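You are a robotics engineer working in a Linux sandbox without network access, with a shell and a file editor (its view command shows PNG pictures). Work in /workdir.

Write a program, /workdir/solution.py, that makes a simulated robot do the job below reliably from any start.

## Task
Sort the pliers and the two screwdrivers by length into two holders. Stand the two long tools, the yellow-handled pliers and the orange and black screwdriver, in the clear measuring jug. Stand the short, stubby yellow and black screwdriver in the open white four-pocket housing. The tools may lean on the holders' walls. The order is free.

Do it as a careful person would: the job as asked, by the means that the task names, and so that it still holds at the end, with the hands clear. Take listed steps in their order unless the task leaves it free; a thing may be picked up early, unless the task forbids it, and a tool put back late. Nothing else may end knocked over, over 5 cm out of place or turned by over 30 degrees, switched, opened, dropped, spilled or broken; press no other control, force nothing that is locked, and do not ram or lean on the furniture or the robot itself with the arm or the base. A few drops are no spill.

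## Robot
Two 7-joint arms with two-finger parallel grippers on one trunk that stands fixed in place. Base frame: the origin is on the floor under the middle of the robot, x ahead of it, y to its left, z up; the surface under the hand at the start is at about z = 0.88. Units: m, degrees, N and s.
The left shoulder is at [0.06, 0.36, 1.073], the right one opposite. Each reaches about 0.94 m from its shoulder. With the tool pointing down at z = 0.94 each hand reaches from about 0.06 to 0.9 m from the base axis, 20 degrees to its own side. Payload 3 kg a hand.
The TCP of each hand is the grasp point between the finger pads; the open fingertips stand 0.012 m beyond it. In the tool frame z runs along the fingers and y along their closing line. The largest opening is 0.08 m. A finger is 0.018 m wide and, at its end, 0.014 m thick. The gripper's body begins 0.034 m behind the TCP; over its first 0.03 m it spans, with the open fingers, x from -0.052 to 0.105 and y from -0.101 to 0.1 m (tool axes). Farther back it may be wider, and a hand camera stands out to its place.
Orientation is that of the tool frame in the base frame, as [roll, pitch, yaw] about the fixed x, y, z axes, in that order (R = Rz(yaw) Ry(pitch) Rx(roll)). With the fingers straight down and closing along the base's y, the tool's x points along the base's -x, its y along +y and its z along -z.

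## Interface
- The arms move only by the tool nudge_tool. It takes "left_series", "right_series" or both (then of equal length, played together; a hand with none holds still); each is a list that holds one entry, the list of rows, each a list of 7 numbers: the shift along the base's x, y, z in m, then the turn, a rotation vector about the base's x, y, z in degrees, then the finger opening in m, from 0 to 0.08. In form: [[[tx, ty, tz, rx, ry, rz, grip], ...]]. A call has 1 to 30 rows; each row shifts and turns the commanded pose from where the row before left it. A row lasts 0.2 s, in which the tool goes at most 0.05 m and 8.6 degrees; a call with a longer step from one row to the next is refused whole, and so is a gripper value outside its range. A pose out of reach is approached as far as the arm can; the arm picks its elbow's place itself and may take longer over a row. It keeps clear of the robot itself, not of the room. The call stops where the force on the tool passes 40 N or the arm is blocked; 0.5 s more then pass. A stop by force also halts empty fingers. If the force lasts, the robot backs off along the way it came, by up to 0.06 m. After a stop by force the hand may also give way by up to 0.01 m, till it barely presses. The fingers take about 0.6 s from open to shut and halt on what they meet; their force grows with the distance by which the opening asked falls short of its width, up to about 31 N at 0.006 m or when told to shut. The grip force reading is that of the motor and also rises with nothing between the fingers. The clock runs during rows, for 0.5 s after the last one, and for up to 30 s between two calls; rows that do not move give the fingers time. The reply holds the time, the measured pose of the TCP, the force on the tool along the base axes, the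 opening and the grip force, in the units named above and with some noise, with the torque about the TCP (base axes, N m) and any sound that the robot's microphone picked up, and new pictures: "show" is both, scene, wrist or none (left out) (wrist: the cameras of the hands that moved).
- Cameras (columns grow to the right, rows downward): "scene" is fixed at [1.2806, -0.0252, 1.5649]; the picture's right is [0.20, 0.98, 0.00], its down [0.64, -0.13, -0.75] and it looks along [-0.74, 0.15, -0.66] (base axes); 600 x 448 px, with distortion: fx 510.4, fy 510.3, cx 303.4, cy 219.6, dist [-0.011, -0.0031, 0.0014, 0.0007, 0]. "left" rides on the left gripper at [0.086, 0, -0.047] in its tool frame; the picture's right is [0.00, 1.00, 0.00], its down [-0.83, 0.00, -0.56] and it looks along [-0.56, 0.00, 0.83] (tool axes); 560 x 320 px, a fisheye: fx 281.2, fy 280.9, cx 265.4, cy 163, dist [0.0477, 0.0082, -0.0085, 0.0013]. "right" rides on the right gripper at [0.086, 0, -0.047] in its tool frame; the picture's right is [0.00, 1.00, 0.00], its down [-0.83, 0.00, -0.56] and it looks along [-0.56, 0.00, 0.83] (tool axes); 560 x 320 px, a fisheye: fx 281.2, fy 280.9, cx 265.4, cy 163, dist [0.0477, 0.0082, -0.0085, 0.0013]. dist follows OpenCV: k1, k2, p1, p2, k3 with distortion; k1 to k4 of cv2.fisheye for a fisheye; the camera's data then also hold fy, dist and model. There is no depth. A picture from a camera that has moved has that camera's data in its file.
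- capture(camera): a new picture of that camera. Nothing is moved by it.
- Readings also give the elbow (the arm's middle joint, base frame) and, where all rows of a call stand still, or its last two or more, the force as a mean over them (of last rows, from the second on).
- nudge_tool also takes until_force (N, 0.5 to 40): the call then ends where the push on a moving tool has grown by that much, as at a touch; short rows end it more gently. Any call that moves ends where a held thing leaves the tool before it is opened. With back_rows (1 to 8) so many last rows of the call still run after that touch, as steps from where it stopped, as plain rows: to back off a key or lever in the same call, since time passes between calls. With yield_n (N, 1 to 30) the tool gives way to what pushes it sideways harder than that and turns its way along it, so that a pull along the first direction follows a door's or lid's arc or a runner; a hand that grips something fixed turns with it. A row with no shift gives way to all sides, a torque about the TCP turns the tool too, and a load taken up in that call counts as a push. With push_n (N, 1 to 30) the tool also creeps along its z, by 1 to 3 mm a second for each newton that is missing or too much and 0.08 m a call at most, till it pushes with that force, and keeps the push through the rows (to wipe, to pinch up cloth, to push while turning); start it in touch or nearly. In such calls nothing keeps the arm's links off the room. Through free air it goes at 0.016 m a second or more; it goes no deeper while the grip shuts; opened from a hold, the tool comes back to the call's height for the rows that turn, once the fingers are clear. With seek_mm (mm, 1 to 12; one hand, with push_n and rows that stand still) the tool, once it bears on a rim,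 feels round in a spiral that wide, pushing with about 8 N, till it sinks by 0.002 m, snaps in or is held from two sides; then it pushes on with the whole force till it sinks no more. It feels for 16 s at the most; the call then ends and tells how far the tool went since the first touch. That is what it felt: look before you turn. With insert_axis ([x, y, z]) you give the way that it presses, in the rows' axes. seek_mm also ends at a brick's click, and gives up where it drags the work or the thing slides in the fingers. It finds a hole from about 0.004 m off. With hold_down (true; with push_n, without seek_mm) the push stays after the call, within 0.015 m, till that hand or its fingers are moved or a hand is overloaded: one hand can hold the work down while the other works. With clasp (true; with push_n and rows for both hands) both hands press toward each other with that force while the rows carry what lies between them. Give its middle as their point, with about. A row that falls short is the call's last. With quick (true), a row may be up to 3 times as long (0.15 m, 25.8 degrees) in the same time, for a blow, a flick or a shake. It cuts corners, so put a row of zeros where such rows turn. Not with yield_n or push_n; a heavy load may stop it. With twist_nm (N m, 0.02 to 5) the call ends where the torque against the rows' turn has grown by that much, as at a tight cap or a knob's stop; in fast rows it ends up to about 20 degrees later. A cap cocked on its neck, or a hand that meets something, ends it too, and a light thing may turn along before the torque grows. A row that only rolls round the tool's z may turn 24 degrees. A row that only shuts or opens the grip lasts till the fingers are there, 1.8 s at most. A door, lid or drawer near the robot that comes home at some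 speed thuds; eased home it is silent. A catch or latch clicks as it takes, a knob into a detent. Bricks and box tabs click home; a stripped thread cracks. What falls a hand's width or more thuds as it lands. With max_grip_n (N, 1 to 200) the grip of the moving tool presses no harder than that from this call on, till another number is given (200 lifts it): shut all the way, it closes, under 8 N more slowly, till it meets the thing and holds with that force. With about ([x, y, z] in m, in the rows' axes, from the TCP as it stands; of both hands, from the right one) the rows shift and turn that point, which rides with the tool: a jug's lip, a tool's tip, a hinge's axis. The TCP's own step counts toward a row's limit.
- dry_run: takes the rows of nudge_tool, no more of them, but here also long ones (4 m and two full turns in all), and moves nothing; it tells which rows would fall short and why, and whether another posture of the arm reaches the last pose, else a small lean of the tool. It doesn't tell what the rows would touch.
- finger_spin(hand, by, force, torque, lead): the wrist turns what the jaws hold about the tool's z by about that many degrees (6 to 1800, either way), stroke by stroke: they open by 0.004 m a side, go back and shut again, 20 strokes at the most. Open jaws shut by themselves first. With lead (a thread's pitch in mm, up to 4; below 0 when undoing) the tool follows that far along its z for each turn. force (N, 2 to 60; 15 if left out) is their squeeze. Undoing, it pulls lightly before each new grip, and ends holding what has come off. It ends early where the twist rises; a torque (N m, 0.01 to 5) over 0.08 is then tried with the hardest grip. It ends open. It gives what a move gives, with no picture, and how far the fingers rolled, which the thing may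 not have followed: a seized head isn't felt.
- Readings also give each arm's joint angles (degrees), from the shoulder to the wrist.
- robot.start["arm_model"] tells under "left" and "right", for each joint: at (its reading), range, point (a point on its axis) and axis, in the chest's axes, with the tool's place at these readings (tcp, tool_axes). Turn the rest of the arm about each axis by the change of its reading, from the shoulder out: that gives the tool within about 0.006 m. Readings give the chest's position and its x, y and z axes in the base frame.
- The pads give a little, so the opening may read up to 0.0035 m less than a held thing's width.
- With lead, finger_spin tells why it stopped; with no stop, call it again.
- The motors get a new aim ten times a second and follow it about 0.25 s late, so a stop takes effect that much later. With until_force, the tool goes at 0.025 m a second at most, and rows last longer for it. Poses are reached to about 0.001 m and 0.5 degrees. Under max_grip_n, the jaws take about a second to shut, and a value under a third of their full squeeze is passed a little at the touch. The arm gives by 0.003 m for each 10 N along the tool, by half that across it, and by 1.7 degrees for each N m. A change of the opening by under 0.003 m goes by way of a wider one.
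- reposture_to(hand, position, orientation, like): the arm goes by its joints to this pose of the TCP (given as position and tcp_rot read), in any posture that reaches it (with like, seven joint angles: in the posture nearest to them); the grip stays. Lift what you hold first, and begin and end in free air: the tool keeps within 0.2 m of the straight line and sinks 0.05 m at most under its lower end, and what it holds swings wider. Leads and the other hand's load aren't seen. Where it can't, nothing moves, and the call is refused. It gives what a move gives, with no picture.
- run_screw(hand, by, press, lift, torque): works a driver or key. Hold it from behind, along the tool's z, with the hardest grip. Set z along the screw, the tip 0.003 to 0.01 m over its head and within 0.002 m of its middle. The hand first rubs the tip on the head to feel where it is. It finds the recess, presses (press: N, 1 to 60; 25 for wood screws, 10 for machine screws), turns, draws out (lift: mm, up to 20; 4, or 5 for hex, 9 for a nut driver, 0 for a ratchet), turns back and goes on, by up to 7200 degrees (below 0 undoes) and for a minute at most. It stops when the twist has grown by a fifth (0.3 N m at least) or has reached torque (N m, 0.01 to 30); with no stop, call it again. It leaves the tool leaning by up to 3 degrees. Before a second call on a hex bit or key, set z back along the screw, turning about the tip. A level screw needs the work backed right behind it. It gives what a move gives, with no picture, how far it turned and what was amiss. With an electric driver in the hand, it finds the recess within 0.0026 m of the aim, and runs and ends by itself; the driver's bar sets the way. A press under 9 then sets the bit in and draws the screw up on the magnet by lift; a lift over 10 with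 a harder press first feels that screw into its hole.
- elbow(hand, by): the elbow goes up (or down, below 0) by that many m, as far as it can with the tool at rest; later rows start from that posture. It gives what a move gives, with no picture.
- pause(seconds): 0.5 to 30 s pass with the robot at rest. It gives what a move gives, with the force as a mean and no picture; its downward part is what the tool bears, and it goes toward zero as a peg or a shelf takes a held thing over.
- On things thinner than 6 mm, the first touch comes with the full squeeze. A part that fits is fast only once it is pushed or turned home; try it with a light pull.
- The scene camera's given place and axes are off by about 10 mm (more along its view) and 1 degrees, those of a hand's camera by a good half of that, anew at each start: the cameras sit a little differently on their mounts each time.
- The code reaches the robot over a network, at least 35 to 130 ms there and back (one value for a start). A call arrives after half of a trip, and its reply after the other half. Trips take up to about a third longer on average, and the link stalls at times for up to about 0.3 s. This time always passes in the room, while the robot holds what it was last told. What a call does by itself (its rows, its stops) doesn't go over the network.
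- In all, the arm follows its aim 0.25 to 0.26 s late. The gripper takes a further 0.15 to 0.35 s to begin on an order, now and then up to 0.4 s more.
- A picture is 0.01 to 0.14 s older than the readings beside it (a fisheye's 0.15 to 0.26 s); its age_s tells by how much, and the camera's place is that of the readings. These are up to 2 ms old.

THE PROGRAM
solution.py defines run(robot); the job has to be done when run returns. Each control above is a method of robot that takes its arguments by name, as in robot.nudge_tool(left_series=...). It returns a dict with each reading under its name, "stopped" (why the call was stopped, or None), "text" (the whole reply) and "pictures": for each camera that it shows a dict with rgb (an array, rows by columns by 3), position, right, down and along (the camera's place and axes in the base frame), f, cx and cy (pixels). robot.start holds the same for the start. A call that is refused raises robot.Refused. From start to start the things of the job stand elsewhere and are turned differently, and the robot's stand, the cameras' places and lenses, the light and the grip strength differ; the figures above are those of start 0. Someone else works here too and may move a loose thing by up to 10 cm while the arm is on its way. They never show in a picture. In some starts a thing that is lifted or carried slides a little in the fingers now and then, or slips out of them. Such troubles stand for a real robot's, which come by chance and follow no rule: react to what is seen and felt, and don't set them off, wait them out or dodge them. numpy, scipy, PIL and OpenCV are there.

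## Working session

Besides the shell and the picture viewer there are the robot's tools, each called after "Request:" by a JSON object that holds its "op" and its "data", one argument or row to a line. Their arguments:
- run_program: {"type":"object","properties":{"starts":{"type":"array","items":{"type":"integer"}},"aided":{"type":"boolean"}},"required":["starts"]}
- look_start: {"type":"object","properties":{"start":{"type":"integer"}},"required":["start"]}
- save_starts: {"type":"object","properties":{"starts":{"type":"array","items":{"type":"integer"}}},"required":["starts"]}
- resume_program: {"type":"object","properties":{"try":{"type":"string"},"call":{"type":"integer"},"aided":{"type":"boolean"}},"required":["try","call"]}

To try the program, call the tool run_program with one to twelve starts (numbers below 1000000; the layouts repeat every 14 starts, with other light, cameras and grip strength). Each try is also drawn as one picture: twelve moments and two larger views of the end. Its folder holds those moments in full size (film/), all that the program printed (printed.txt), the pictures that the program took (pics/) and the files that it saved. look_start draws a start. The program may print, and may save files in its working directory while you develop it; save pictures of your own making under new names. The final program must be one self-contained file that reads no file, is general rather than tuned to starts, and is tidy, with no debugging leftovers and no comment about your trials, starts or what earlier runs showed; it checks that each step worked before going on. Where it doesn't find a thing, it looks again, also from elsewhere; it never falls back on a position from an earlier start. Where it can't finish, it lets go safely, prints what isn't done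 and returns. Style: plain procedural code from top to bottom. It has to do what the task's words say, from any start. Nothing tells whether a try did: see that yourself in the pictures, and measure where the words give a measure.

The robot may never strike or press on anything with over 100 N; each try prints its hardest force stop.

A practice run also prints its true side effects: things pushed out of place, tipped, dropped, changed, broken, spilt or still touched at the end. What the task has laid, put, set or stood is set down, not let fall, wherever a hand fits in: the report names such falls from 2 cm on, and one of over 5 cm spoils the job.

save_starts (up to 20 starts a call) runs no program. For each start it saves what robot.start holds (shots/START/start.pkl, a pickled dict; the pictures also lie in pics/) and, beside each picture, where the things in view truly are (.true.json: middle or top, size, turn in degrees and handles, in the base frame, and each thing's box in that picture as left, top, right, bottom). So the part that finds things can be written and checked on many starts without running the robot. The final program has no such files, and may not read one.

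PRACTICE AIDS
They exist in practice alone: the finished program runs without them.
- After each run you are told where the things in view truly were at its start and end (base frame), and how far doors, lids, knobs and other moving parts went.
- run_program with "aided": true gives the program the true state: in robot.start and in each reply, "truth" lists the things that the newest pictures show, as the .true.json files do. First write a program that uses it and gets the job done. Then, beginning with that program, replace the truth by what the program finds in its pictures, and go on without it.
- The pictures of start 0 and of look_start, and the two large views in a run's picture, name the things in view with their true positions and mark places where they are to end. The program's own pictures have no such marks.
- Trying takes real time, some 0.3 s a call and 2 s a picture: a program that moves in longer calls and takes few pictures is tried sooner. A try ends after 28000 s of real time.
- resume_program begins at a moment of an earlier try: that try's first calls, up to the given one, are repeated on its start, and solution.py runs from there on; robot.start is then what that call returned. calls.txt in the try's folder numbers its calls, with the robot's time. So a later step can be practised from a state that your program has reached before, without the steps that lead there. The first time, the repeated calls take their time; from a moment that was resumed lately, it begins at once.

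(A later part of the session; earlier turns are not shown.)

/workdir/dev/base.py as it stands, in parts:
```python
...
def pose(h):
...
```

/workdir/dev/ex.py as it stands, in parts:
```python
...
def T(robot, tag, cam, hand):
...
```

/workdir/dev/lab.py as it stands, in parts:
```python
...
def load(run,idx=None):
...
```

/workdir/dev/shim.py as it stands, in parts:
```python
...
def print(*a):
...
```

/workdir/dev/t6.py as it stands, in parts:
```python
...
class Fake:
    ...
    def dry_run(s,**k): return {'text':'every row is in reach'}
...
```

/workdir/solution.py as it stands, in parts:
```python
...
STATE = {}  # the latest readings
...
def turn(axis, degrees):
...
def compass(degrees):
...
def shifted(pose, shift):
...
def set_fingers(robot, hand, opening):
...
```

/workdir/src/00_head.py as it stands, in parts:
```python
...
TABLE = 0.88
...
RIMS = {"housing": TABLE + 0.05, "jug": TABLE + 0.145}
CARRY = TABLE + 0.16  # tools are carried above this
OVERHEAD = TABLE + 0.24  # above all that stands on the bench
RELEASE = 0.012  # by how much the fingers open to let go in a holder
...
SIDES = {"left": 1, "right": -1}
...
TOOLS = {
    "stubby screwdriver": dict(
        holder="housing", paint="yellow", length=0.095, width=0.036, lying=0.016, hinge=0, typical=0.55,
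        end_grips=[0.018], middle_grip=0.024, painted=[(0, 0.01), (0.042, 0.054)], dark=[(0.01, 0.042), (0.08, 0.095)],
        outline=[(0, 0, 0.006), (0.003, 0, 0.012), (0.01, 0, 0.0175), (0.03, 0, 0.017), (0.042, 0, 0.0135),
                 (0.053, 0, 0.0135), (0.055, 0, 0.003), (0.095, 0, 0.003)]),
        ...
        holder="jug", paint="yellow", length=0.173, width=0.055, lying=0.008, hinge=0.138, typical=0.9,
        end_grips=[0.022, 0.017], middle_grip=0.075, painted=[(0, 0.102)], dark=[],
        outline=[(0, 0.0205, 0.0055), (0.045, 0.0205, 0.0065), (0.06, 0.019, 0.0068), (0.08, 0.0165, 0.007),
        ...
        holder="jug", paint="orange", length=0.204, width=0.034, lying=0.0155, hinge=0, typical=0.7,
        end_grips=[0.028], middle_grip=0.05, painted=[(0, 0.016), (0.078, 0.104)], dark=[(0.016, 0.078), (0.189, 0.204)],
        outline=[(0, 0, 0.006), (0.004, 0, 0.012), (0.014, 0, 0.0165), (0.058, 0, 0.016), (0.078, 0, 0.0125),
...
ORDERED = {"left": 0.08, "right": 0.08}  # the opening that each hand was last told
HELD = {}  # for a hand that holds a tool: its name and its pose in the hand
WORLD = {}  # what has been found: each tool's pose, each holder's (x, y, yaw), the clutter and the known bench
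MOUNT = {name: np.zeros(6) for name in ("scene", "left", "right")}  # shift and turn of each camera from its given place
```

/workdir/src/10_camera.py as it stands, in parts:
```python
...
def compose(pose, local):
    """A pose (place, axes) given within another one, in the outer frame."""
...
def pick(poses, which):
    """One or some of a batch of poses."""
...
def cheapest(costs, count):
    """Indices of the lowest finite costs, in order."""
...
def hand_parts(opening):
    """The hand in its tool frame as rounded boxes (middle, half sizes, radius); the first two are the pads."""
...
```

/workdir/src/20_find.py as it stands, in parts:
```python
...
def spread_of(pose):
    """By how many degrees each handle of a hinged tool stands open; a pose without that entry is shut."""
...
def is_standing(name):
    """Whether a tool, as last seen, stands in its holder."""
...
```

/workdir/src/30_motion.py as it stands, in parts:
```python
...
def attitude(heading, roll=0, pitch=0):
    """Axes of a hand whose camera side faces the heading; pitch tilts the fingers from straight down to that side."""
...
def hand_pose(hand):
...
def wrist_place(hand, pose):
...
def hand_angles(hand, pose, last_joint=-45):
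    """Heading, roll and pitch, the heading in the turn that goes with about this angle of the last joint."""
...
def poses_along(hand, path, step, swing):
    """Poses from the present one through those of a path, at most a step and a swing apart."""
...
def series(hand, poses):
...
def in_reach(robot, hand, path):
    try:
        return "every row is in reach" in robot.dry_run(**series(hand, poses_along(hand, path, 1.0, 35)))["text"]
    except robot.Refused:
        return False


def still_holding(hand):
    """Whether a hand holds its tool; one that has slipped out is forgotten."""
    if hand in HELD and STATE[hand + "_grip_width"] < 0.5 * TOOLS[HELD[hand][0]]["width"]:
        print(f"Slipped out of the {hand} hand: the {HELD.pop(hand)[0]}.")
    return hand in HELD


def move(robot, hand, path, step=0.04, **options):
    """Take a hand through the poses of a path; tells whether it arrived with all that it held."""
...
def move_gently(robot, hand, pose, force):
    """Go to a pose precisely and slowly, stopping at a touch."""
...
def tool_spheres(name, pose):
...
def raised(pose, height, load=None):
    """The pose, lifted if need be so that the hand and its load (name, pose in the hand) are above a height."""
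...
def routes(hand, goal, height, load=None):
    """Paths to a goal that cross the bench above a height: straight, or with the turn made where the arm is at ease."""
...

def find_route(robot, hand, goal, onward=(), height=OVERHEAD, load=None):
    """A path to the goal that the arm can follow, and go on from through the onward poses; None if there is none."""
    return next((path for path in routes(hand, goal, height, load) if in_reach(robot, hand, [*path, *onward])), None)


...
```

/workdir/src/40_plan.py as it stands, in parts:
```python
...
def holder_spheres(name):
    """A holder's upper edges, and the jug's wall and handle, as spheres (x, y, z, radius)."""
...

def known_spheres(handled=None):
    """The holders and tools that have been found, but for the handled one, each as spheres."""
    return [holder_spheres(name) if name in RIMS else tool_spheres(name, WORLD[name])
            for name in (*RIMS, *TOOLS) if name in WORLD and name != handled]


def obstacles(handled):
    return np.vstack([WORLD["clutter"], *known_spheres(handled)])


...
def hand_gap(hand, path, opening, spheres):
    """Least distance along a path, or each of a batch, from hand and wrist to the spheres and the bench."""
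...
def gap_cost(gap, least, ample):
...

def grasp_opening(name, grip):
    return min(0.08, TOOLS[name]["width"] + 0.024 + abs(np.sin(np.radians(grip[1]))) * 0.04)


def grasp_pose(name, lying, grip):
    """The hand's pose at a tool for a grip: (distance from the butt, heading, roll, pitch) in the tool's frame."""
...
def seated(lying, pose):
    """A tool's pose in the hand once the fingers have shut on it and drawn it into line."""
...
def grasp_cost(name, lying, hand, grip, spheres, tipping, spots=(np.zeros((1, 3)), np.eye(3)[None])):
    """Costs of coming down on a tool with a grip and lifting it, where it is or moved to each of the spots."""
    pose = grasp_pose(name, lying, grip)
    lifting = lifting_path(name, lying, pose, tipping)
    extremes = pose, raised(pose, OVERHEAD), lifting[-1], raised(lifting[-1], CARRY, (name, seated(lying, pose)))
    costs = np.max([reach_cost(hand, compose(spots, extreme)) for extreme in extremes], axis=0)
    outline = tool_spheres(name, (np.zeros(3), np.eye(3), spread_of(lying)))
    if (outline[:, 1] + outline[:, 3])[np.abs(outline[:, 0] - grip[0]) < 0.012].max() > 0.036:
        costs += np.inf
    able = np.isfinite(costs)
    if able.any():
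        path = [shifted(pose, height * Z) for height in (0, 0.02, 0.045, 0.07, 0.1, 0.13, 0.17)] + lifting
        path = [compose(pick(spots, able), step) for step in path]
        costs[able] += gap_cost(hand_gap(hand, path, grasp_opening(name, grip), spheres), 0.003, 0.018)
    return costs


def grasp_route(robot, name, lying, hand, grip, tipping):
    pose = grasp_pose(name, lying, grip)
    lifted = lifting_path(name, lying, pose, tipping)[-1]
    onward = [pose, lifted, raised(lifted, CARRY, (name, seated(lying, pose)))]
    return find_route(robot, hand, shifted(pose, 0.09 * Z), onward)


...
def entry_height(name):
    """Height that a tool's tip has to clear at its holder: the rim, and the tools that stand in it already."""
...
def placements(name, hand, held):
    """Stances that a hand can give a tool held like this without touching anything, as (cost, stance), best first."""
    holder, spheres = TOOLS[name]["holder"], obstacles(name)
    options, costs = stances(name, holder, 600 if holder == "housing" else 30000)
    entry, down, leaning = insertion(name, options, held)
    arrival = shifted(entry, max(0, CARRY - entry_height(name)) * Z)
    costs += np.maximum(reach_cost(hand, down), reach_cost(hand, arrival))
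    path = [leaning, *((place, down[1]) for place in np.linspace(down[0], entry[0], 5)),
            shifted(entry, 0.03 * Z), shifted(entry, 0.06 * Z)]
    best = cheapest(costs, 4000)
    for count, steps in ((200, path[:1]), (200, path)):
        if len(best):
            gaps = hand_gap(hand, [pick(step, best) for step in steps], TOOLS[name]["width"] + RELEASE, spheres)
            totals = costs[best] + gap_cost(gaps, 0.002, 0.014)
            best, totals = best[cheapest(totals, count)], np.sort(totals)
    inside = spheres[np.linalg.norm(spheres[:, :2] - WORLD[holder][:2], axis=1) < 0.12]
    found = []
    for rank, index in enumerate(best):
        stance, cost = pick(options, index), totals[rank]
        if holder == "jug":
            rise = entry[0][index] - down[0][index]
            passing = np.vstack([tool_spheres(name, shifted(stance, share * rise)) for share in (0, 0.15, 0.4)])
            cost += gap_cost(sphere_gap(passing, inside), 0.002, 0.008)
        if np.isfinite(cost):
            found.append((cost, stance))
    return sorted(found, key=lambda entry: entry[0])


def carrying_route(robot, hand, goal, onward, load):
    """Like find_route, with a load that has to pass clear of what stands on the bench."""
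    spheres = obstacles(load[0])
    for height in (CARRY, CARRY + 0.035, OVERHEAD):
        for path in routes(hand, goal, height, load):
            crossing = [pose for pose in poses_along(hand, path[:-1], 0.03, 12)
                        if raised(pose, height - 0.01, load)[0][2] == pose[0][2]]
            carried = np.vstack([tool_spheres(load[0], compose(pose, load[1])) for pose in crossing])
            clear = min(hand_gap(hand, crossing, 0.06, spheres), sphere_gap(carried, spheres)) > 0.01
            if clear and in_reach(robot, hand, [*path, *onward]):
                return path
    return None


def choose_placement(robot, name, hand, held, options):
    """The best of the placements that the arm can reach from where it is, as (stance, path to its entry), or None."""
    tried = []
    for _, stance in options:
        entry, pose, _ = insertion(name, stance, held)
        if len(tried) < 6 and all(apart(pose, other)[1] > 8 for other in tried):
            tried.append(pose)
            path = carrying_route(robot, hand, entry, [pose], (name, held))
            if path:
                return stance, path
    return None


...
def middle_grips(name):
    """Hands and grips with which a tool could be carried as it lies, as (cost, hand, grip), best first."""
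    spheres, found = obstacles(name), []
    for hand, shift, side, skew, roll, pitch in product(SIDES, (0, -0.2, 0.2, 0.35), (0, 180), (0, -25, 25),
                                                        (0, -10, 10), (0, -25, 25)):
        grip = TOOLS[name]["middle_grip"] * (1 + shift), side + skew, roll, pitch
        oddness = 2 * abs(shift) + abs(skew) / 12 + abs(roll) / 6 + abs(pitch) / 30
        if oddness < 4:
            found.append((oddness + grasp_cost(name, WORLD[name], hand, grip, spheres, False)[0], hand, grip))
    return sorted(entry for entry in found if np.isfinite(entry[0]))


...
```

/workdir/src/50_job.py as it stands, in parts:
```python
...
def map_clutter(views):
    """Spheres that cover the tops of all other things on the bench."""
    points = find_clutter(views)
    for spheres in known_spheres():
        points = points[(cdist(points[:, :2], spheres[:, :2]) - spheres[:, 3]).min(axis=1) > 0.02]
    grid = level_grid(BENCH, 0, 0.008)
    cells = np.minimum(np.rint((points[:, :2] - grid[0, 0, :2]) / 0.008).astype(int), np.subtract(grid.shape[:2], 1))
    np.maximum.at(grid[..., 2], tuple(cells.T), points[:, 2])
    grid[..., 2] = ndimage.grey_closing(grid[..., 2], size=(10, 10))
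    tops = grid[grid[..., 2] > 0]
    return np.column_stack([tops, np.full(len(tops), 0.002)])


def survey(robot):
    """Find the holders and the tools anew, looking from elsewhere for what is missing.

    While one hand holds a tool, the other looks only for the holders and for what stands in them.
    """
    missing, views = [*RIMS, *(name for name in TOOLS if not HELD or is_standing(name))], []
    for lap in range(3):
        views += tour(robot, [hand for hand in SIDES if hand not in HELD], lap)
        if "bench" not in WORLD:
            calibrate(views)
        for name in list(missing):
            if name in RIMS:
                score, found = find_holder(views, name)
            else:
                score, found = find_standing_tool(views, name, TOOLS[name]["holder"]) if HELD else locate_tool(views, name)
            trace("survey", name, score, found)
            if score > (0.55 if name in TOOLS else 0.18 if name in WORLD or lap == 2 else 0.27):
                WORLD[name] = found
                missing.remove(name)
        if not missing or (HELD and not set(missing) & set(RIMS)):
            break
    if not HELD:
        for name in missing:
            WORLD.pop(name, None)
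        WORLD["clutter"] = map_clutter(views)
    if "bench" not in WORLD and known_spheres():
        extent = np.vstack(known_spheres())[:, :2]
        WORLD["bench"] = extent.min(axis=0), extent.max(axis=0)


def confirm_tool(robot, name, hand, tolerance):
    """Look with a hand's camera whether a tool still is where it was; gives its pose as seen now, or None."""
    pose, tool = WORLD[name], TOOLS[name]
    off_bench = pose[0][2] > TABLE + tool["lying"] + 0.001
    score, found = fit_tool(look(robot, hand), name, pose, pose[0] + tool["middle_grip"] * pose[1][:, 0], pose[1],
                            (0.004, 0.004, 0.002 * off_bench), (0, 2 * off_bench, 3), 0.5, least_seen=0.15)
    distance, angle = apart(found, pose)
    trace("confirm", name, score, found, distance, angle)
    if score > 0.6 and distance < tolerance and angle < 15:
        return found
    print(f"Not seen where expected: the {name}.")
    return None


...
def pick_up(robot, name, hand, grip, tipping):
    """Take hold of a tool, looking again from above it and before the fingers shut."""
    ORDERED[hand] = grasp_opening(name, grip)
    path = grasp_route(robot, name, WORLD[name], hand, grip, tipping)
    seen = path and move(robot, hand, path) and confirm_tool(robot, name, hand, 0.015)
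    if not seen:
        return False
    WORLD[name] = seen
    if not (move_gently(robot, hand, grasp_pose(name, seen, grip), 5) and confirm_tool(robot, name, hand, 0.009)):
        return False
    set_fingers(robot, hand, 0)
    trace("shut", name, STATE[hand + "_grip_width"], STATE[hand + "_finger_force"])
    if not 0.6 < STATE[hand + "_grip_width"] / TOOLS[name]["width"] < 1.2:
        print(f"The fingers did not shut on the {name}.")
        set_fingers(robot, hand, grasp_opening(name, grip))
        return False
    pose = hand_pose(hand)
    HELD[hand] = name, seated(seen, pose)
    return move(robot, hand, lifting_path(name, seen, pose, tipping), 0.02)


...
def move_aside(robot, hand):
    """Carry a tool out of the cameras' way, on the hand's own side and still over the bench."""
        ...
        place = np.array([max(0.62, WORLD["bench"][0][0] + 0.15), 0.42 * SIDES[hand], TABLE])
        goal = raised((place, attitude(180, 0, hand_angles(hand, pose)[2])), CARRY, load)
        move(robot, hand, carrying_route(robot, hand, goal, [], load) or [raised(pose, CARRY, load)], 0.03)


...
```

```bash
cd /workdir; cp -r src dev/src_ctx3; python3 - <<'E'
import re
def sub(f,a,b,n=1):
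    s=open(f).read(); assert s.count(a)>=1,(f,a); 
    if n==1: assert s.count(a)==1,(f,a,s.count(a))
    open(f,'w').write(s.replace(a,b))
H,M,P,J='src/00_head.py','src/30_motion.py','src/40_plan.py','src/50_job.py'
sub(H,'CARRY = TABLE + 0.16  # tools are carried above this\n','CARRY = TABLE + 0.035  # tools are carried above this, and higher where things stand\nHIGH = TABLE + 0.16  # above both holders\n')
sub(H,'end_grips=[0.018], middle_grip=0.024, painted=[(0, 0.01), (0.042, 0.054)], dark=[(0.01, 0.042), (0.08, 0.095)],','end_grips=[0.018], middle_grips=[0.024, 0.014, 0.033, 0.046],\n        painted=[(0, 0.01), (0.042, 0.054)], dark=[(0.01, 0.042), (0.08, 0.095)],')
sub(H,'end_grips=[0.022, 0.017], middle_grip=0.075, painted=[(0, 0.102)], dark=[],','end_grips=[0.022, 0.017], middle_grips=[0.075, 0.09, 0.058, 0.135, 0.04, 0.02],\n        painted=[(0, 0.102)], dark=[],')
sub(H,'end_grips=[0.028], middle_grip=0.05, painted=[(0, 0.016), (0.078, 0.104)], dark=[(0.016, 0.078), (0.189, 0.204)],','end_grips=[0.028], middle_grips=[0.05, 0.04, 0.064, 0.09, 0.018],\n        painted=[(0, 0.016), (0.078, 0.104)], dark=[(0.016, 0.078), (0.189, 0.204)],')
sub(H,'WORLD = {}  # what has been found: each tool\'s pose, each holder\'s (x, y, yaw), the clutter and the known bench','WORLD = {"felt": np.zeros((0, 4))}  # each tool\'s pose, each holder\'s (x, y, yaw), the bench, things seen or felt on it')
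# motion
sub(M,'''    try:
        return "every row is in reach" in robot.dry_run(**series(hand, poses_along(hand, path, 1.0, 35)))["text"]
''','''    poses = poses_along(hand, path, 1.0, 35)
    poses = poses[:-3:len(poses) // 27 + 1] + poses[-3:]
    try:
        return "every row is in reach" in robot.dry_run(**series(hand, poses))["text"]
''')
sub(M,'< 0.5 * TOOLS[HELD[hand][0]]["width"]:','< 0.015:')
sub(M,'''def find_route(robot, hand, goal, onward=(), height=OVERHEAD, load=None):
    """A path to the goal that the arm can follow, and go on from through the onward poses; None if there is none."""
    return next((path for path in routes(hand, goal, height, load) if in_reach(robot, hand, [*path, *onward])), None)
''','''def find_route(robot, hand, goal, onward=()):
    """A path to the goal that the arm can follow, and go on from through the onward poses; None if there is none."""
    return next((path for path in routes(hand, goal, OVERHEAD) if in_reach(robot, hand, [*path, *onward])), None)
''')
# plan
sub(P,'''def known_spheres(handled=None):
    """The holders and tools that have been found, but for the handled one, each as spheres."""
    return [holder_spheres(name) if name in RIMS else tool_spheres(name, WORLD[name])
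            for name in (*RIMS, *TOOLS) if name in WORLD and name != handled]


def obstacles(handled):
    return np.vstack([WORLD["clutter"], *known_spheres(handled)])
''','''def known_spheres():
    """The holders and tools that have been found, each as spheres."""
    return {name: holder_spheres(name) if name in RIMS else tool_spheres(name, WORLD[name])
            for name in (*RIMS, *TOOLS) if name in WORLD}


def obstacles(handled):
    others = [spheres for name, spheres in known_spheres().items() if name != handled]
    return np.vstack([WORLD["clutter"], WORLD["felt"], *others])
''')
sub(P,'''def grasp_opening(name, grip):
    return min(0.08, TOOLS[name]["width"] + 0.024 + abs(np.sin(np.radians(grip[1]))) * 0.04)
''','''def grasp_width(name, grip, spread=0):
    outline = tool_spheres(name, (np.zeros(3), np.eye(3), spread))
    return 2 * (outline[:, 1] + outline[:, 3])[np.abs(outline[:, 0] - grip[0]) < 0.012].max()


def grasp_opening(name, grip):
    spread = spread_of(WORLD[name])
    return min(0.08, grasp_width(name, grip, spread) + 0.024 + abs(np.sin(np.radians(grip[1]))) * 0.04)
''')
sub(P,'raised(lifting[-1], CARRY, (name, seated(lying, pose)))\n    costs','raised(lifting[-1], HIGH, (name, seated(lying, pose)))\n    costs')
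sub(P,'''    outline = tool_spheres(name, (np.zeros(3), np.eye(3), spread_of(lying)))
    if (outline[:, 1] + outline[:, 3])[np.abs(outline[:, 0] - grip[0]) < 0.012].max() > 0.036:
        costs += np.inf
    able = np.isfinite(costs)
''','''    if grasp_width(name, grip, spread_of(lying)) > 0.072:
        costs += np.inf
    able = np.isfinite(costs)
''')
sub(P,'raised(lifted, CARRY, (name','raised(lifted, HIGH, (name')
sub(P,'max(0, CARRY - entry_height(name))','max(0, HIGH - entry_height(name))')
sub(P,'''    best = cheapest(costs, 4000)
    for count, steps in ((200, path[:1]), (200, path)):
        if len(best):
            gaps = hand_gap(hand, [pick(step, best) for step in steps], TOOLS[name]["width"] + RELEASE, spheres)
            totals = costs[best] + gap_cost(gaps, 0.002, 0.014)
            best, totals = best[cheapest(totals, count)], np.sort(totals)
    inside = spheres[np.linalg.norm(spheres[:, :2] - WORLD[holder][:2], axis=1) < 0.12]
    found = []
    for rank, index in enumerate(best):
        stance, cost = pick(options, index), totals[rank]
''','''    totals = costs
    for count, steps in ((4000, path[:1]), (200, path)):
        best, totals = cheapest(totals, count), np.full(len(costs), np.inf)
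        if not len(best):
            return []
        gaps = hand_gap(hand, [pick(step, best) for step in steps], TOOLS[name]["width"] + RELEASE, spheres)
        totals[best] = costs[best] + gap_cost(gaps, 0.002, 0.014)
    inside = spheres[np.linalg.norm(spheres[:, :2] - WORLD[holder][:2], axis=1) < 0.12]
    found = []
    for index in cheapest(totals, 200):
        stance, cost = pick(options, index), totals[index]
''')
s=open(P).read(); a=s.index('def carrying_route'); b=s.index('def choose_placement')
s=s[:a]+'''def clearing_height(hand, pose, load, floor):
    """The least height of the hand, where it is, at which it and its load (name, pose in the hand) are over all."""
    spheres, parts = obstacles(load[0]), hand_parts(0.06)
    signs = np.array(list(product((-1, 1), np.linspace(-1, 1, 5), (-1, 1))))
    points = pose[0] + (parts[:, None, :3] + signs * parts[:, None, 3:6]).reshape(-1, 3) @ pose[1].T
    body = np.vstack([np.column_stack([points, np.repeat(parts[:, 6], len(signs))]), [*wrist_place(hand, pose), 0.065],
                      tool_spheres(load[0], compose(pose, load[1]))])
    near = cdist(body[:, :2], spheres[:, :2]) < body[:, 3:] + spheres[:, 3] + 0.03
    tops = np.maximum((near * (spheres[:, 2] + spheres[:, 3] + 0.02)).max(axis=1), floor)
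    return pose[0][2] + (tops - body[:, 2] + body[:, 3]).max()


def carrying_route(robot, hand, goal, onward, load):
    """Like find_route, with a load: the path rises only as far as the things on its way call for."""
    for floor in (CARRY, HIGH, OVERHEAD):
        for path in routes(hand, goal, floor, load):
            poses = poses_along(hand, path[:-1], 0.025, 6.5)
            heights = ndimage.maximum_filter1d([clearing_height(hand, pose, load, floor) for pose in poses], 3)
            heights[[0, -1]] = np.maximum(heights[[0, -1]], (poses[0][0][2], goal[0][2]))
            heights = np.minimum(np.maximum.accumulate(heights), np.maximum.accumulate(heights[::-1])[::-1])
            path = [(np.append(place[:2], height), axes) for (place, axes), height in zip(poses, heights)] + [goal]
            if in_reach(robot, hand, [*path, *onward]):
                return path
    return None


'''+s[b:]
open(P,'w').write(s)
sub(P,'''    for hand, shift, side, skew, roll, pitch in product(SIDES, (0, -0.2, 0.2, 0.35), (0, 180), (0, -25, 25),
                                                        (0, -10, 10), (0, -25, 25)):
        grip = TOOLS[name]["middle_grip"] * (1 + shift), side + skew, roll, pitch
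        oddness = 2 * abs(shift) + abs(skew) / 12 + abs(roll) / 6 + abs(pitch) / 30
        if oddness < 4:
''','''    for hand, (rank, distance), side, skew, roll, pitch in product(
            SIDES, enumerate(TOOLS[name]["middle_grips"]), (0, 180), (0, -25, 25), (0, -10, 10), (0, -12, 25)):
        grip = distance, side + skew, roll, pitch
        oddness = abs(skew) / 12 + abs(roll) / 6 + 0.8 * bool(pitch)
        if oddness < 3:
            oddness += 0.15 * rank * (rank + 1)
''')
# job
sub(J,'''    for spheres in known_spheres():
        points = points[(cdist(points[:, :2], spheres[:, :2]) - spheres[:, 3]).min(axis=1) > 0.02]
''','''    for name, spheres in known_spheres().items():
        axes, margin = (2, 0.02) if name in RIMS or is_standing(name) else (3, 0.008)
        points = points[(cdist(points[:, :axes], spheres[:, :axes]) - spheres[:, 3]).min(axis=1) > margin]
''')
sub(J,'np.vstack(known_spheres())[:, :2]','np.vstack(list(known_spheres().values()))[:, :2]')
sub(J,'tool["middle_grip"] *','tool["middle_grips"][0] *')
sub(J,'''    if not (move_gently(robot, hand, grasp_pose(name, seen, grip), 5) and confirm_tool(robot, name, hand, 0.009)):
        return False
''','''    arrived = move_gently(robot, hand, grasp_pose(name, seen, grip), 5)
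    if not confirm_tool(robot, name, hand, 0.009):
        return False
    if not arrived:
        print(f"Something is in the way of the fingers at the {name}.")
        place, axes = hand_pose(hand)
        fingertips = place + (hand_parts(ORDERED[hand])[:2, :3] + 0.014 * Z) @ axes.T
        WORLD["felt"] = np.vstack([WORLD["felt"], np.column_stack([fingertips, (0.004, 0.004)])])
        return False
''')
sub(J,'STATE[hand + "_grip_width"] / TOOLS[name]["width"] < 1.2:','STATE[hand + "_grip_width"] / grasp_width(name, grip) < 1.3:')
sub(J,'''        goal = raised((place, attitude(180, 0, hand_angles(hand, pose)[2])), CARRY, load)
        move(robot, hand, carrying_route(robot, hand, goal, [], load) or [raised(pose, CARRY, load)], 0.03)
''','''        axes = attitude(180, 0, hand_angles(hand, pose)[2])
        place[2] = clearing_height(hand, (place, axes), load, CARRY)
        move(robot, hand, carrying_route(robot, hand, (place, axes), [], load) or [raised(pose, HIGH, load)], 0.03)
''')
E
grep -n "CARRY\|middle_grip\b" src/*.py | cut -c1-170
```

```text
src/00_head.py:17:CARRY = TABLE + 0.035  # tools are carried above this, and higher where things stand
src/40_plan.py:211:    for floor in (CARRY, HIGH, OVERHEAD):
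src/50_job.py:247:        place[2] = clearing_height(hand, (place, axes), load, CARRY)
```

```bash
cd /workdir; python3 dev/tr.py runs/015_start47 | head -16; cat runs/017_start47/printed.txt
```

```text
== runs/015_start47

  48.4 c31 p13 survey | housin 0.55  | jug 0.38  | stubby 1.00 dT[ 2 -1  0] | pliers 1.06 dT[ 6 -6  0] | long s 1.09 dT[ 0 -3  0]
  48.4 c31 p13 ways stubby ((0.1 r 0.018 45) (0.3 r 0.018 36) (0.8 l 0.018 45) (0.9 r 0.018 26))
  48.4 c33 p13 way stubby (right (0.018 0 0 45) None)
  68.9 c37 p14 confirm stubby 1.452 [0.4214 0.1557 0.8960 yaw -11.7 inc -0.0] 0.002697 2.36  dT[0 0 0]
  74.5 c40 p15 confirm stubby 1.615 [0.4211 0.1589 0.8960 yaw -15.0 inc -0.0] 0.003185 3.352  dT[-1  1  0]
  76.5 c41 p15 shut stubby 0.0353 33.2
  80.6 c43 p15 stance stubby right [0.6638 0.0158 0.9766 yaw -40.7 inc 77.0] (301.3 4.082 -32.65) 3
  89.2 c49 p18 held stubby 1.092 [0.6614 0.0173 1.0411 yaw -34.1 inc 81.2] [0.6611 0.0183 1.0376 yaw -42.2 inc 77.3] 0.7009 0.003727 4.16  dT[-2  2  3] dE[0 0 0] Tinc 76
  89.2 c49 p18 holder housing 0.2935 [ 0.756  -0.0049  4.0274] 0.000218  T[0.755, -0.005] -176.0
  93.8 c51 p18 lowered stubby [-0.002   0.0009  0.0073] False
  93.8 c54 p21 holder housing 0.2385 [ 0.7554 -0.0045  3.4934] 0.0009696  T[0.755, -0.005] -176.0
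  93.8 c55 p21 reply nudge_tool  stopped in row 4 (right hand): force; the commanded
  95.8 c55 p21 touch stubby [-0.0012  0.0003  0.0019]
  96.8 c57 p21 reply nudge_tool  stopped in row 6 (right hand): force; the commanded
down       c[0.673, 0.006, 0.934] h[0.668, 0.011, 0.959] tilt 78 yaw -42.0 foot 0.883 H[0.754, -0.004] -176.0 tcp [0.6678 0.0105 0.9628] F [0.0, -0.4, -0.9] w 0.0353
down       c[0.673, 0.006, 0.933] h[0.668, 0.011, 0.958] tilt 78 yaw -42.0 foot 0.882 H[0.754, -0.004] -176.0 tcp [0.668  0.0103 0.9615] F [0.7, -0.3, 0.6] w 0.0353
down       c[0.673, 0.006, 0.932] h[0.668, 0.011, 0.957] tilt 78 yaw -42.0 foot 0.881 H[0.754, -0.004] -176.0 tcp [0.668  0.0102 0.9612] F [0.4, 0.7, 2.4] w 0.0353
open       c[0.673, 0.006, 0.932] h[0.668, 0.011, 0.957] tilt 78 yaw -42.0 foot 0.881 H[0.754, -0.004] -176.0 tcp [0.6679 0.0102 0.9603] F [-0.3, -0.1, 0.3] w 0.0472
wait       c[0.673, 0.006, 0.932] h[0.668, 0.011, 0.957] tilt 78 yaw -42.0 foot 0.881 H[0.754, -0.004] -176.0 tcp [0.6679 0.0102 0.9603] F [-0.3, -0.1, 0.3] w 0.0472
```

```bash
cd /workdir; cat > dev/e8.py <<'E'
def run(robot):
    STATE.update(robot.start)
    hand, cam = "right", "left"
    ORDERED[hand] = 0
    toward = compass(np.array(138.0)); pivot = np.array([0.673, 0.006, 0.930])
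    for delta in (0, -6, 12, 5, 5, 5):
        if delta:
            set_fingers(robot, hand, 0)
            move(robot, hand, [shifted(hand_pose(hand), 0.003 * Z - 0.003 * toward)])
            p = hand_pose(hand); R = turn(np.cross(Z, toward), delta)
            move(robot, hand, [(pivot + R @ (p[0] - pivot), R @ p[1])], 0.01)
            move(robot, hand, [shifted(hand_pose(hand), 0.008 * toward)], 0.002, until_force=2)
        move(robot, hand, [shifted(hand_pose(hand), -0.012 * Z)], 0.001, until_force=1.5)
        T(robot, f"down {delta}", cam, hand)
        set_fingers(robot, hand, STATE[hand + "_grip_width"] + RELEASE)
        robot.pause(seconds=30)
        T(robot, "wait", cam, hand)
E
cat src/*.py dev/ex.py dev/e8.py > solution.py
```

```text
(no output)
```

Request:
{"op": "resume_program", "data": {
  "try": "015_start47",
  "call": 57,
  "aided": true
}}

```text
start 47: the program ran to its end; ended at 343 s after 50 calls; force stops 0; side effects: none; picture: runs/018_start47/film.png
truly, at the start (base frame, m): pliers middle [0.508, -0.065, 0.888], turned -130.0 degrees; jug top [0.678, 0.129, 0.884], turned -4.0 degrees; cross screwdriver middle [0.545, 0.419, 0.895], turned -8.0 degrees; stubby screwdriver middle [0.468, 0.146, 0.896], turned -12.0 degrees; housing top [0.755, -0.005, 0.884], turned -176.0 degrees; knurled terminal nut middle [0.754, 0.3, 0.946], turned -87.0 degrees; measuring jug middle [0.693, 0.128, 0.952], turned -4.0 degrees; knurled terminal nut middle [0.746, 0.44, 0.946], turned -87.0 degrees; battery module middle [0.75, 0.37, 0.913], turned -87.0 degrees; module housing middle [0.755, -0.005, 0.905], turned -176.0 degrees; knurled terminal nut middle [0.815, -0.19, 0.946], turned -94.0 degrees
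truly, at the end (base frame, m): pliers middle [0.508, -0.065, 0.888], turned -130.0 degrees; cross screwdriver middle [0.545, 0.419, 0.895], turned -8.0 degrees; stubby screwdriver middle [0.687, -0.011, 0.909], turned 140.0 degrees; housing top [0.755, -0.006, 0.884], turned -174.0 degrees; measuring jug middle [0.689, 0.133, 0.952], turned -5.0 degrees; module housing middle [0.755, -0.006, 0.905], turned -174.0 degrees; knurled terminal nut middle [0.754, 0.3, 0.946], turned -87.0 degrees; emergency stop button middle [0.99, 0.23, 1.07], slid to 0.0 (shut 0.0, open 0.008); reset button middle [0.968, 0.287, 1.044], slid to -0.0 (shut 0.0, open 0.003); test button middle [0.926, 0.207, 0.93], slid to -0.0 (shut 0.0, open 0.003); knurled terminal nut middle [0.815, -0.19, 0.946], turned -94.0 degrees; probe switch middle [0.92, 0.265, 0.93], turned to 0.0 degrees (shut 0.0, open 90.0); battery module middle [0.75, 0.37, 0.913], turned -87.0 degrees; knurled terminal nut middle [0.746, 0.44, 0.946], turned -87.0 degrees; test range dial middle [0.92, 0.345, 0.93], turned to 0.0 degrees (shut 0.0, open 90.0); battery module middle [0.81, -0.26, 0.913], turned -94.0 degrees
truly, parts that move: emergency stop button slides from 0 (shut) to 8 (open) mm: 0 at the start, 0 to 0 on the way, 0 at the end; reset button slides from 0 (shut) to 3 (open) mm: -0 at the start, -0 to -0 on the way, -0 at the end; test button slides from 0 (shut) to 3 (open) mm: -0 at the start, -0 to -0 on the way, -0 at the end; probe switch turns from 0 (shut) to 90 (open) degrees: 0 at the start, 0 to 0 on the way, 0 at the end; test range dial turns from 0 (shut) to 90 (open) degrees: 0 at the start, 0 to 0 on the way, 0 at the end
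down 0     c[0.673, 0.006, 0.933] h[0.668, 0.011, 0.958] tilt 78 yaw -42.0 foot 0.882 H[0.754, -0.004] -176.0 tcp [0.6679 0.0104 0.9624] F [0.5, -0.4, -0.5] w 0.0353
wait       c[0.673, 0.004, 0.932] h[0.668, 0.007, 0.957] tilt 80 yaw -29.0 foot 0.881 H[0.754, -0.004] -176.0 tcp [0.6677 0.0107 0.9626] F [-0.1, -0.3, -0.3] w 0.0472
down -6    c[0.67, 0.009, 0.934] h[0.668, 0.01, 0.96] tilt 85 yaw -32.0 foot 0.885 H[0.754, -0.004] -176.0 tcp [0.6668 0.012  0.965 ] F [-0.2, 0.2, -0.1] w 0.0348
wait       c[0.687, -0.008, 0.909] h[0.701, -0.02, 0.927] tilt 138 yaw 138.0 foot 0.864 H[0.755, -0.005] -176.0 tcp [0.6668 0.012  0.965 ] F [0.2, -0.1, -0.3] w 0.0467
down 12    c[0.687, -0.008, 0.909] h[0.701, -0.02, 0.927] tilt 138 yaw 138.0 foot 0.864 H[0.755, -0.005] -176.0 tcp [0.6571 0.0204 0.9544] F [-0.6, -0.4, 0.0] w 0.0002
wait       c[0.687, -0.008, 0.909] h[0.701, -0.02, 0.927] tilt 138 yaw 138.0 foot 0.864 H[0.755, -0.005] -176.0 tcp [0.6571 0.0205 0.9546] F [0.2, -0.3, 1.3] w 0.0118
down 5     c[0.687, -0.008, 0.909] h[0.701, -0.02, 0.927] tilt 138 yaw 138.0 foot 0.864 H[0.755, -0.005] -176.0 tcp [0.6513 0.0256 0.9447] F [-0.1, -0.3, 0.1] w 0.0
wait       c[0.683, -0.01, 0.909] h[0.697, -0.022, 0.927] tilt 138 yaw 140.0 foot 0.864 H[0.75, -0.006] -174.0 tcp [0.6515 0.0258 0.9459] F [1.0, 0.0, 2.0] w 0.0117
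down 5     c[0.685, -0.009, 0.909] h[0.7, -0.021, 0.927] tilt 138 yaw 139.0 foot 0.864 H[0.753, -0.005] -175.0 tcp [0.6461 0.0306 0.9337] F [0.0, -0.4, 0.4] w 0.0
wait       c[0.685, -0.009, 0.909] h[0.7, -0.021, 0.927] tilt 138 yaw 139.0 foot 0.864 H[0.753, -0.005] -175.0 tcp [0.6461 0.0307 0.9333] F [0.0, 0.3, -0.7] w 0.012
down 5     c[0.687, -0.011, 0.909] h[0.702, -0.023, 0.927] tilt 138 yaw 140.0 foot 0.864 H[0.755, -0.006] -174.0 tcp [0.6426 0.0334 0.9221] F [-0.3, 0.1, 1.3] w 0.0
wait       c[0.687, -0.011, 0.909] h[0.702, -0.023, 0.927] tilt 138 yaw 140.0 foot 0.864 H[0.755, -0.006] -174.0 tcp [0.6426 0.0334 0.9222] F [0.0, 0.1, 0.8] w 0.0122
```

```bash
cd /workdir; cat > dev/e8.py <<'E'
def mean_force(robot, hand):
    STATE.update(robot.pause(seconds=1))
    return np.array(STATE[hand + "_ft_force"])
def run(robot):
    STATE.update(robot.start)
    hand, cam = "right", "left"
    ORDERED[hand] = 0
    toward = compass(np.array(138.0)); pivot = np.array([0.673, 0.006, 0.930])
    for delta in (5, 5, 5, -20):
        set_fingers(robot, hand, 0)
        move(robot, hand, [shifted(hand_pose(hand), 0.003 * Z - 0.004 * toward)])
        p = hand_pose(hand); R = turn(np.cross(Z, toward), delta)
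        move(robot, hand, [(pivot + R @ (p[0] - pivot), R @ p[1])], 0.01)
        fs = [mean_force(robot, hand)]
        move(robot, hand, [shifted(hand_pose(hand), 0.007 * toward)], 0.002, until_force=4)
        fs.append(mean_force(robot, hand))
        for k in range(14):
            move(robot, hand, [shifted(hand_pose(hand), -0.0008 * Z)])
            fs.append(mean_force(robot, hand))
            if fs[-1][2] - fs[0][2] > 2: break
        print("push", [round(float(f @ toward), 1) for f in fs], "z", [float(f[2]) for f in fs])
        T(robot, f"down {delta}", cam, hand)
        set_fingers(robot, hand, STATE[hand + "_grip_width"] + RELEASE)
        robot.pause(seconds=30); robot.pause(seconds=30)
        T(robot, "wait", cam, hand)
E
cat src/*.py dev/ex.py dev/e8.py > solution.py
```

```text
(no output)
```

Request:
{"op": "resume_program", "data": {
  "try": "015_start47",
  "call": 57,
  "aided": true
}}

```text
start 47: the program ran to its end; ended at 507 s after 132 calls; force stops 0; side effects: housing is still touched; picture: runs/019_start47/film.png
truly, at the start (base frame, m): pliers middle [0.508, -0.065, 0.888], turned -130.0 degrees; jug top [0.678, 0.129, 0.884], turned -4.0 degrees; cross screwdriver middle [0.545, 0.419, 0.895], turned -8.0 degrees; stubby screwdriver middle [0.468, 0.146, 0.896], turned -12.0 degrees; housing top [0.755, -0.005, 0.884], turned -176.0 degrees; knurled terminal nut middle [0.754, 0.3, 0.946], turned -87.0 degrees; measuring jug middle [0.693, 0.128, 0.952], turned -4.0 degrees; knurled terminal nut middle [0.746, 0.44, 0.946], turned -87.0 degrees; battery module middle [0.75, 0.37, 0.913], turned -87.0 degrees; module housing middle [0.755, -0.005, 0.905], turned -176.0 degrees; knurled terminal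 nut middle [0.815, -0.19, 0.946], turned -94.0 degrees
truly, at the end (base frame, m): pliers middle [0.508, -0.065, 0.888], turned -130.0 degrees; jug top [0.678, 0.129, 0.884], turned -4.0 degrees; cross screwdriver middle [0.545, 0.419, 0.895], turned -8.0 degrees; stubby screwdriver middle [0.682, -0.01, 0.909], turned 139.0 degrees; housing top [0.75, -0.006, 0.884], turned -174.0 degrees; module housing middle [0.75, -0.006, 0.905], turned -174.0 degrees; measuring jug middle [0.693, 0.128, 0.952], turned -4.0 degrees; knurled terminal nut middle [0.754, 0.3, 0.946], turned -87.0 degrees; knurled terminal nut middle [0.815, -0.19, 0.946], turned -94.0 degrees; emergency stop button middle [0.99, 0.23, 1.07], slid to 0.0 (shut 0.0, open 0.008); reset button middle [0.968, 0.287, 1.044], slid to -0.0 (shut 0.0, open 0.003); test button middle [0.926, 0.207, 0.93], slid to -0.0 (shut 0.0, open 0.003); probe switch middle [0.92, 0.265, 0.93], turned to 0.0 degrees (shut 0.0, open 90.0); battery module middle [0.75, 0.37, 0.913], turned -87.0 degrees; knurled terminal nut middle [0.746, 0.44, 0.946], turned -87.0 degrees; test range dial middle [0.92, 0.345, 0.93], turned to 0.0 degrees (shut 0.0, open 90.0)
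truly, parts that move: emergency stop button slides from 0 (shut) to 8 (open) mm: 0 at the start, 0 to 0 on the way, 0 at the end; reset button slides from 0 (shut) to 3 (open) mm: -0 at the start, -0 to -0 on the way, -0 at the end; test button slides from 0 (shut) to 3 (open) mm: -0 at the start, -0 to -0 on the way, -0 at the end; probe switch turns from 0 (shut) to 90 (open) degrees: 0 at the start, 0 to 0 on the way, 0 at the end; test range dial turns from 0 (shut) to 90 (open) degrees: 0 at the start, 0 to 0 on the way, 0 at the end
push [-0.1, -0.4, -0.3, -0.2] z [-1.2, -1.0, -0.1, 1.0]
down 5     c[0.669, 0.009, 0.937] h[0.663, 0.015, 0.961] tilt 73 yaw -43.0 foot 0.885 H[0.754, -0.004] -176.0 tcp [0.6629 0.0151 0.9652] F [-0.1, -0.4, 1.0] w 0.0353
wait       c[0.688, -0.008, 0.91] h[0.703, -0.02, 0.927] tilt 137 yaw 139.0 foot 0.864 H[0.755, -0.005] -176.0 tcp [0.6629 0.0151 0.9653] F [0.3, -0.1, 0.1] w 0.047
push [0.7, 0.1, -0.1, -0.6, -0.7, -0.6, 0.7, 0.5, -0.4, 0.1, -0.3, -0.2, -0.2, 0.2, -0.1, -0.3] z [-0.6, 0.2, 0.3, 0.5, 0.0, 0.4, -0.2, 0.1, 0.3, 0.3, -0.1, -0.7, -0.3, -0.8, 0.7, 0.3]
down 5     c[0.688, -0.008, 0.91] h[0.703, -0.02, 0.927] tilt 137 yaw 139.0 foot 0.864 H[0.755, -0.005] -176.0 tcp [0.6594 0.0191 0.955 ] F [0.3, -0.1, 0.3] w 0.0
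wait       c[0.688, -0.008, 0.91] h[0.703, -0.02, 0.927] tilt 137 yaw 139.0 foot 0.864 H[0.755, -0.005] -176.0 tcp [0.6589 0.0199 0.9551] F [-0.1, -0.4, 0.4] w 0.0119
push [-0.5, -0.0, 0.2, -1.0, 0.1, 0.6, 1.2, -0.1, -0.6, -0.0, -0.8, -0.0, 0.4, 1.1, -0.5, 0.1] z [-0.2, 0.0, 0.6, -0.5, -0.2, -0.1, -0.3, -0.1, -0.7, 0.3, 0.8, -0.1, 0.0, -0.6, -1.0, 0.5]
down 5     c[0.688, -0.008, 0.91] h[0.703, -0.02, 0.927] tilt 137 yaw 139.0 foot 0.864 H[0.755, -0.005] -176.0 tcp [0.6547 0.0226 0.9462] F [-0.1, 0.0, 0.5] w 0.0001
wait       c[0.688, -0.008, 0.91] h[0.703, -0.02, 0.927] tilt 137 yaw 139.0 foot 0.864 H[0.755, -0.005] -176.0 tcp [0.6549 0.0223 0.946 ] F [0.0, 0.6, 0.0] w 0.012
push [-0.4, 0.3, -0.5, -0.4, -0.4, 1.2, -0.5, 0.1, 0.2, -0.9, 1.4, -0.7, 0.0, 0.5, -1.1, 0.3] z [0.0, -0.8, 0.2, -0.4, -0.6, 0.5, 0.7, 0.2, -0.2, -0.1, -1.2, -0.5, 0.1, -0.5, 1.4, 2.0]
down -20   c[0.688, -0.008, 0.91] h[0.702, -0.02, 0.927] tilt 138 yaw 139.0 foot 0.864 H[0.754, -0.005] -176.0 tcp [0.6581 0.0195 0.9449] F [-0.7, -0.4, 2.0] w 0.0001
wait       c[0.682, -0.01, 0.909] h[0.697, -0.022, 0.927] tilt 139 yaw 139.0 foot 0.865 H[0.75, -0.006] -174.0 tcp [0.6583 0.0196 0.945 ] F [-0.5, -0.5, 3.8] w 0.012
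```

```bash
cd /workdir; cat > dev/e8.py <<'E'
def run(robot):
    STATE.update(robot.start)
    hand, cam = "right", "left"
    ORDERED[hand] = 0
    r = robot.pause(seconds=1); print({k: v for k, v in r.items() if "force" in k}, [l for l in r["text"].split("\n") if "mean" in l])
    T(robot, "start", cam, hand)
    toward = compass(np.array(138.0))
    p = hand_pose(hand); tip = p[0] - 0.077 * (np.cos(np.radians(13)) * Z + np.sin(np.radians(13)) * toward)
    for delta in (11, -5, -11):
        set_fingers(robot, hand, 0)
        R = turn(np.cross(Z, toward), delta); p = hand_pose(hand)
        move(robot, hand, [(tip + R @ (p[0] - tip), R @ p[1])], 0.004)
        T(robot, f"turn {delta}", cam, hand)
        set_fingers(robot, hand, STATE[hand + "_grip_width"] + RELEASE)
        T(robot, "open", cam, hand)
        robot.pause(seconds=30); robot.pause(seconds=30)
        T(robot, "wait", cam, hand)
        R = turn(np.cross(Z, toward), 11 - (11, 6, 0)[(11, -5, -11).index(delta)]); p = hand_pose(hand)
        move(robot, hand, [(tip + R @ (p[0] - tip), R @ p[1])], 0.004)
E
cat src/*.py dev/ex.py dev/e8.py > solution.py
```

```text
(no output)
```

Request:
{"op": "resume_program", "data": {
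  "try": "015_start47",
  "call": 55,
  "aided": true
}}

```text
start 47: the program ran to its end; ended at 309 s after 29 calls; force stops 0; side effects: none; picture: runs/020_start47/film.png
truly, at the start (base frame, m): pliers middle [0.508, -0.065, 0.888], turned -130.0 degrees; jug top [0.678, 0.129, 0.884], turned -4.0 degrees; cross screwdriver middle [0.545, 0.419, 0.895], turned -8.0 degrees; stubby screwdriver middle [0.468, 0.146, 0.896], turned -12.0 degrees; housing top [0.755, -0.005, 0.884], turned -176.0 degrees; knurled terminal nut middle [0.754, 0.3, 0.946], turned -87.0 degrees; measuring jug middle [0.693, 0.128, 0.952], turned -4.0 degrees; knurled terminal nut middle [0.746, 0.44, 0.946], turned -87.0 degrees; battery module middle [0.75, 0.37, 0.913], turned -87.0 degrees; module housing middle [0.755, -0.005, 0.905], turned -176.0 degrees; knurled terminal nut middle [0.815, -0.19, 0.946], turned -94.0 degrees
truly, at the end (base frame, m): pliers middle [0.508, -0.065, 0.888], turned -130.0 degrees; jug top [0.678, 0.129, 0.884], turned -4.0 degrees; cross screwdriver middle [0.545, 0.419, 0.895], turned -8.0 degrees; stubby screwdriver middle [0.673, 0.005, 0.928], turned -49.0 degrees; housing top [0.752, -0.004, 0.884], turned -176.0 degrees; module housing middle [0.752, -0.004, 0.905], turned -176.0 degrees; measuring jug middle [0.693, 0.128, 0.952], turned -4.0 degrees; knurled terminal nut middle [0.754, 0.3, 0.946], turned -87.0 degrees; knurled terminal nut middle [0.815, -0.19, 0.946], turned -94.0 degrees; emergency stop button middle [0.99, 0.23, 1.07], slid to 0.0 (shut 0.0, open 0.008); reset button middle [0.968, 0.287, 1.044], slid to -0.0 (shut 0.0, open 0.003); test button middle [0.926, 0.207, 0.93], slid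 to -0.0 (shut 0.0, open 0.003); probe switch middle [0.92, 0.265, 0.93], turned to 0.0 degrees (shut 0.0, open 90.0); battery module middle [0.75, 0.37, 0.913], turned -87.0 degrees; knurled terminal nut middle [0.746, 0.44, 0.946], turned -87.0 degrees; test range dial middle [0.92, 0.345, 0.93], turned to 0.0 degrees (shut 0.0, open 90.0)
truly, parts that move: emergency stop button slides from 0 (shut) to 8 (open) mm: 0 at the start, 0 to 0 on the way, 0 at the end; test button slides from 0 (shut) to 3 (open) mm: -0 at the start, -0 to -0 on the way, -0 at the end; reset button slides from 0 (shut) to 3 (open) mm: -0 at the start, -0 to -0 on the way, -0 at the end; probe switch turns from 0 (shut) to 90 (open) degrees: 0 at the start, 0 to 0 on the way, 0 at the end; test range dial turns from 0 (shut) to 90 (open) degrees: 0 at the start, 0 to 0 on the way, 0 at the end; tester power switch turns from 0 (shut) to 90 (open) degrees: 90 at the start, 90 to 90 on the way, 90 at the end; charge start button slides from 0 (shut) to 3 (open) mm: -0 at the start, -0 to -0 on the way, -0 at the end
{'left_ft_force': [0.0, 0.3, 0.1], 'left_mean force': [0.08, 0.04, 0.13], 'left_finger_force': 0.0, 'right_ft_force': [0.4, -0.2, 0.2], 'right_mean force': [-0.13, -0.1, -0.16], 'right_finger_force': 32.7} ['left_mean force: [0.08, 0.04, 0.13]', 'right_mean force: [-0.13, -0.1, -0.16]']
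start      c[0.679, 0.001, 0.932] h[0.675, 0.005, 0.957] tilt 78 yaw -42.0 foot 0.881 H[0.755, -0.005] -176.0 tcp [0.6746 0.0051 0.9614] F [1.0, 0.5, -0.2] w 0.0353
turn 11    c[0.673, 0.006, 0.931] h[0.665, 0.014, 0.955] tilt 67 yaw -43.0 foot 0.879 H[0.755, -0.004] -176.0 tcp [0.6643 0.0141 0.9585] F [0.1, -0.9, 3.8] w 0.0353
open       c[0.674, 0.006, 0.929] h[0.664, 0.016, 0.951] tilt 59 yaw -45.0 foot 0.878 H[0.755, -0.004] -176.0 tcp [0.6641 0.0141 0.9585] F [0.6, 0.3, 0.0] w 0.047
wait       c[0.674, 0.006, 0.929] h[0.664, 0.016, 0.951] tilt 59 yaw -45.0 foot 0.878 H[0.755, -0.004] -176.0 tcp [0.6641 0.0141 0.9585] F [0.6, 0.3, 0.0] w 0.047
turn -5    c[0.677, 0.004, 0.93] h[0.668, 0.013, 0.953] tilt 63 yaw -45.0 foot 0.879 H[0.755, -0.004] -176.0 tcp [0.6683 0.011  0.9608] F [-0.1, -0.4, 3.5] w 0.0348
open       c[0.675, 0.005, 0.929] h[0.665, 0.016, 0.95] tilt 57 yaw -47.0 foot 0.878 H[0.755, -0.004] -176.0 tcp [0.6683 0.011  0.9586] F [-0.2, -0.3, -0.1] w 0.0469
wait       c[0.675, 0.005, 0.929] h[0.665, 0.016, 0.95] tilt 57 yaw -47.0 foot 0.878 H[0.755, -0.004] -176.0 tcp [0.6683 0.011  0.9586] F [-0.2, -0.3, -0.1] w 0.0469
turn -11   c[0.681, -0.001, 0.931] h[0.673, 0.007, 0.955] tilt 67 yaw -49.0 foot 0.88 H[0.753, -0.004] -175.0 tcp [0.6742 0.0054 0.9616] F [-0.3, -0.7, 1.4] w 0.0344
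open       c[0.673, 0.005, 0.928] h[0.663, 0.017, 0.948] tilt 57 yaw -49.0 foot 0.876 H[0.752, -0.004] -176.0 tcp [0.6742 0.0054 0.9616] F [0.3, -0.4, -0.3] w 0.0468
wait       c[0.673, 0.005, 0.928] h[0.663, 0.017, 0.948] tilt 57 yaw -49.0 foot 0.876 H[0.752, -0.004] -176.0 tcp [0.6742 0.0054 0.9616] F [0.3, -0.4, -0.3] w 0.0468
```

```bash
cd /workdir; cat > dev/e8.py <<'E'
def run(robot):
    STATE.update(robot.start)
    hand, cam = "right", "left"
    ORDERED[hand] = 0
    toward = compass(np.array(138.0))
    p = hand_pose(hand); tip = p[0] - 0.077 * (np.cos(np.radians(13)) * Z + np.sin(np.radians(13)) * toward)
    tip = tip + 0.012 * toward
    for delta in (-10, 10, 6):
        R = turn(np.cross(Z, toward), delta); p = hand_pose(hand)
        goal = (tip + R @ (p[0] - tip), R @ p[1])
        ok = move(robot, hand, [goal, goal, goal], 0.003, push_n=2.5, insert_axis=[0, 0, -1])
        print(ok, hand_pose(hand)[0] - goal[0], STATE["stopped"], STATE.get("right_mean force"), [l for l in STATE["text"].split("\n") if not l.startswith(("left", "right", "chest"))])
        print(robot.pause(seconds=1)["right_mean force"])
        T(robot, f"turn {delta}", cam, hand)
    set_fingers(robot, hand, STATE[hand + "_grip_width"] + RELEASE)
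    T(robot, "open", cam, hand)
E
cat src/*.py dev/ex.py dev/e8.py > solution.py
```

```text
(no output)
```

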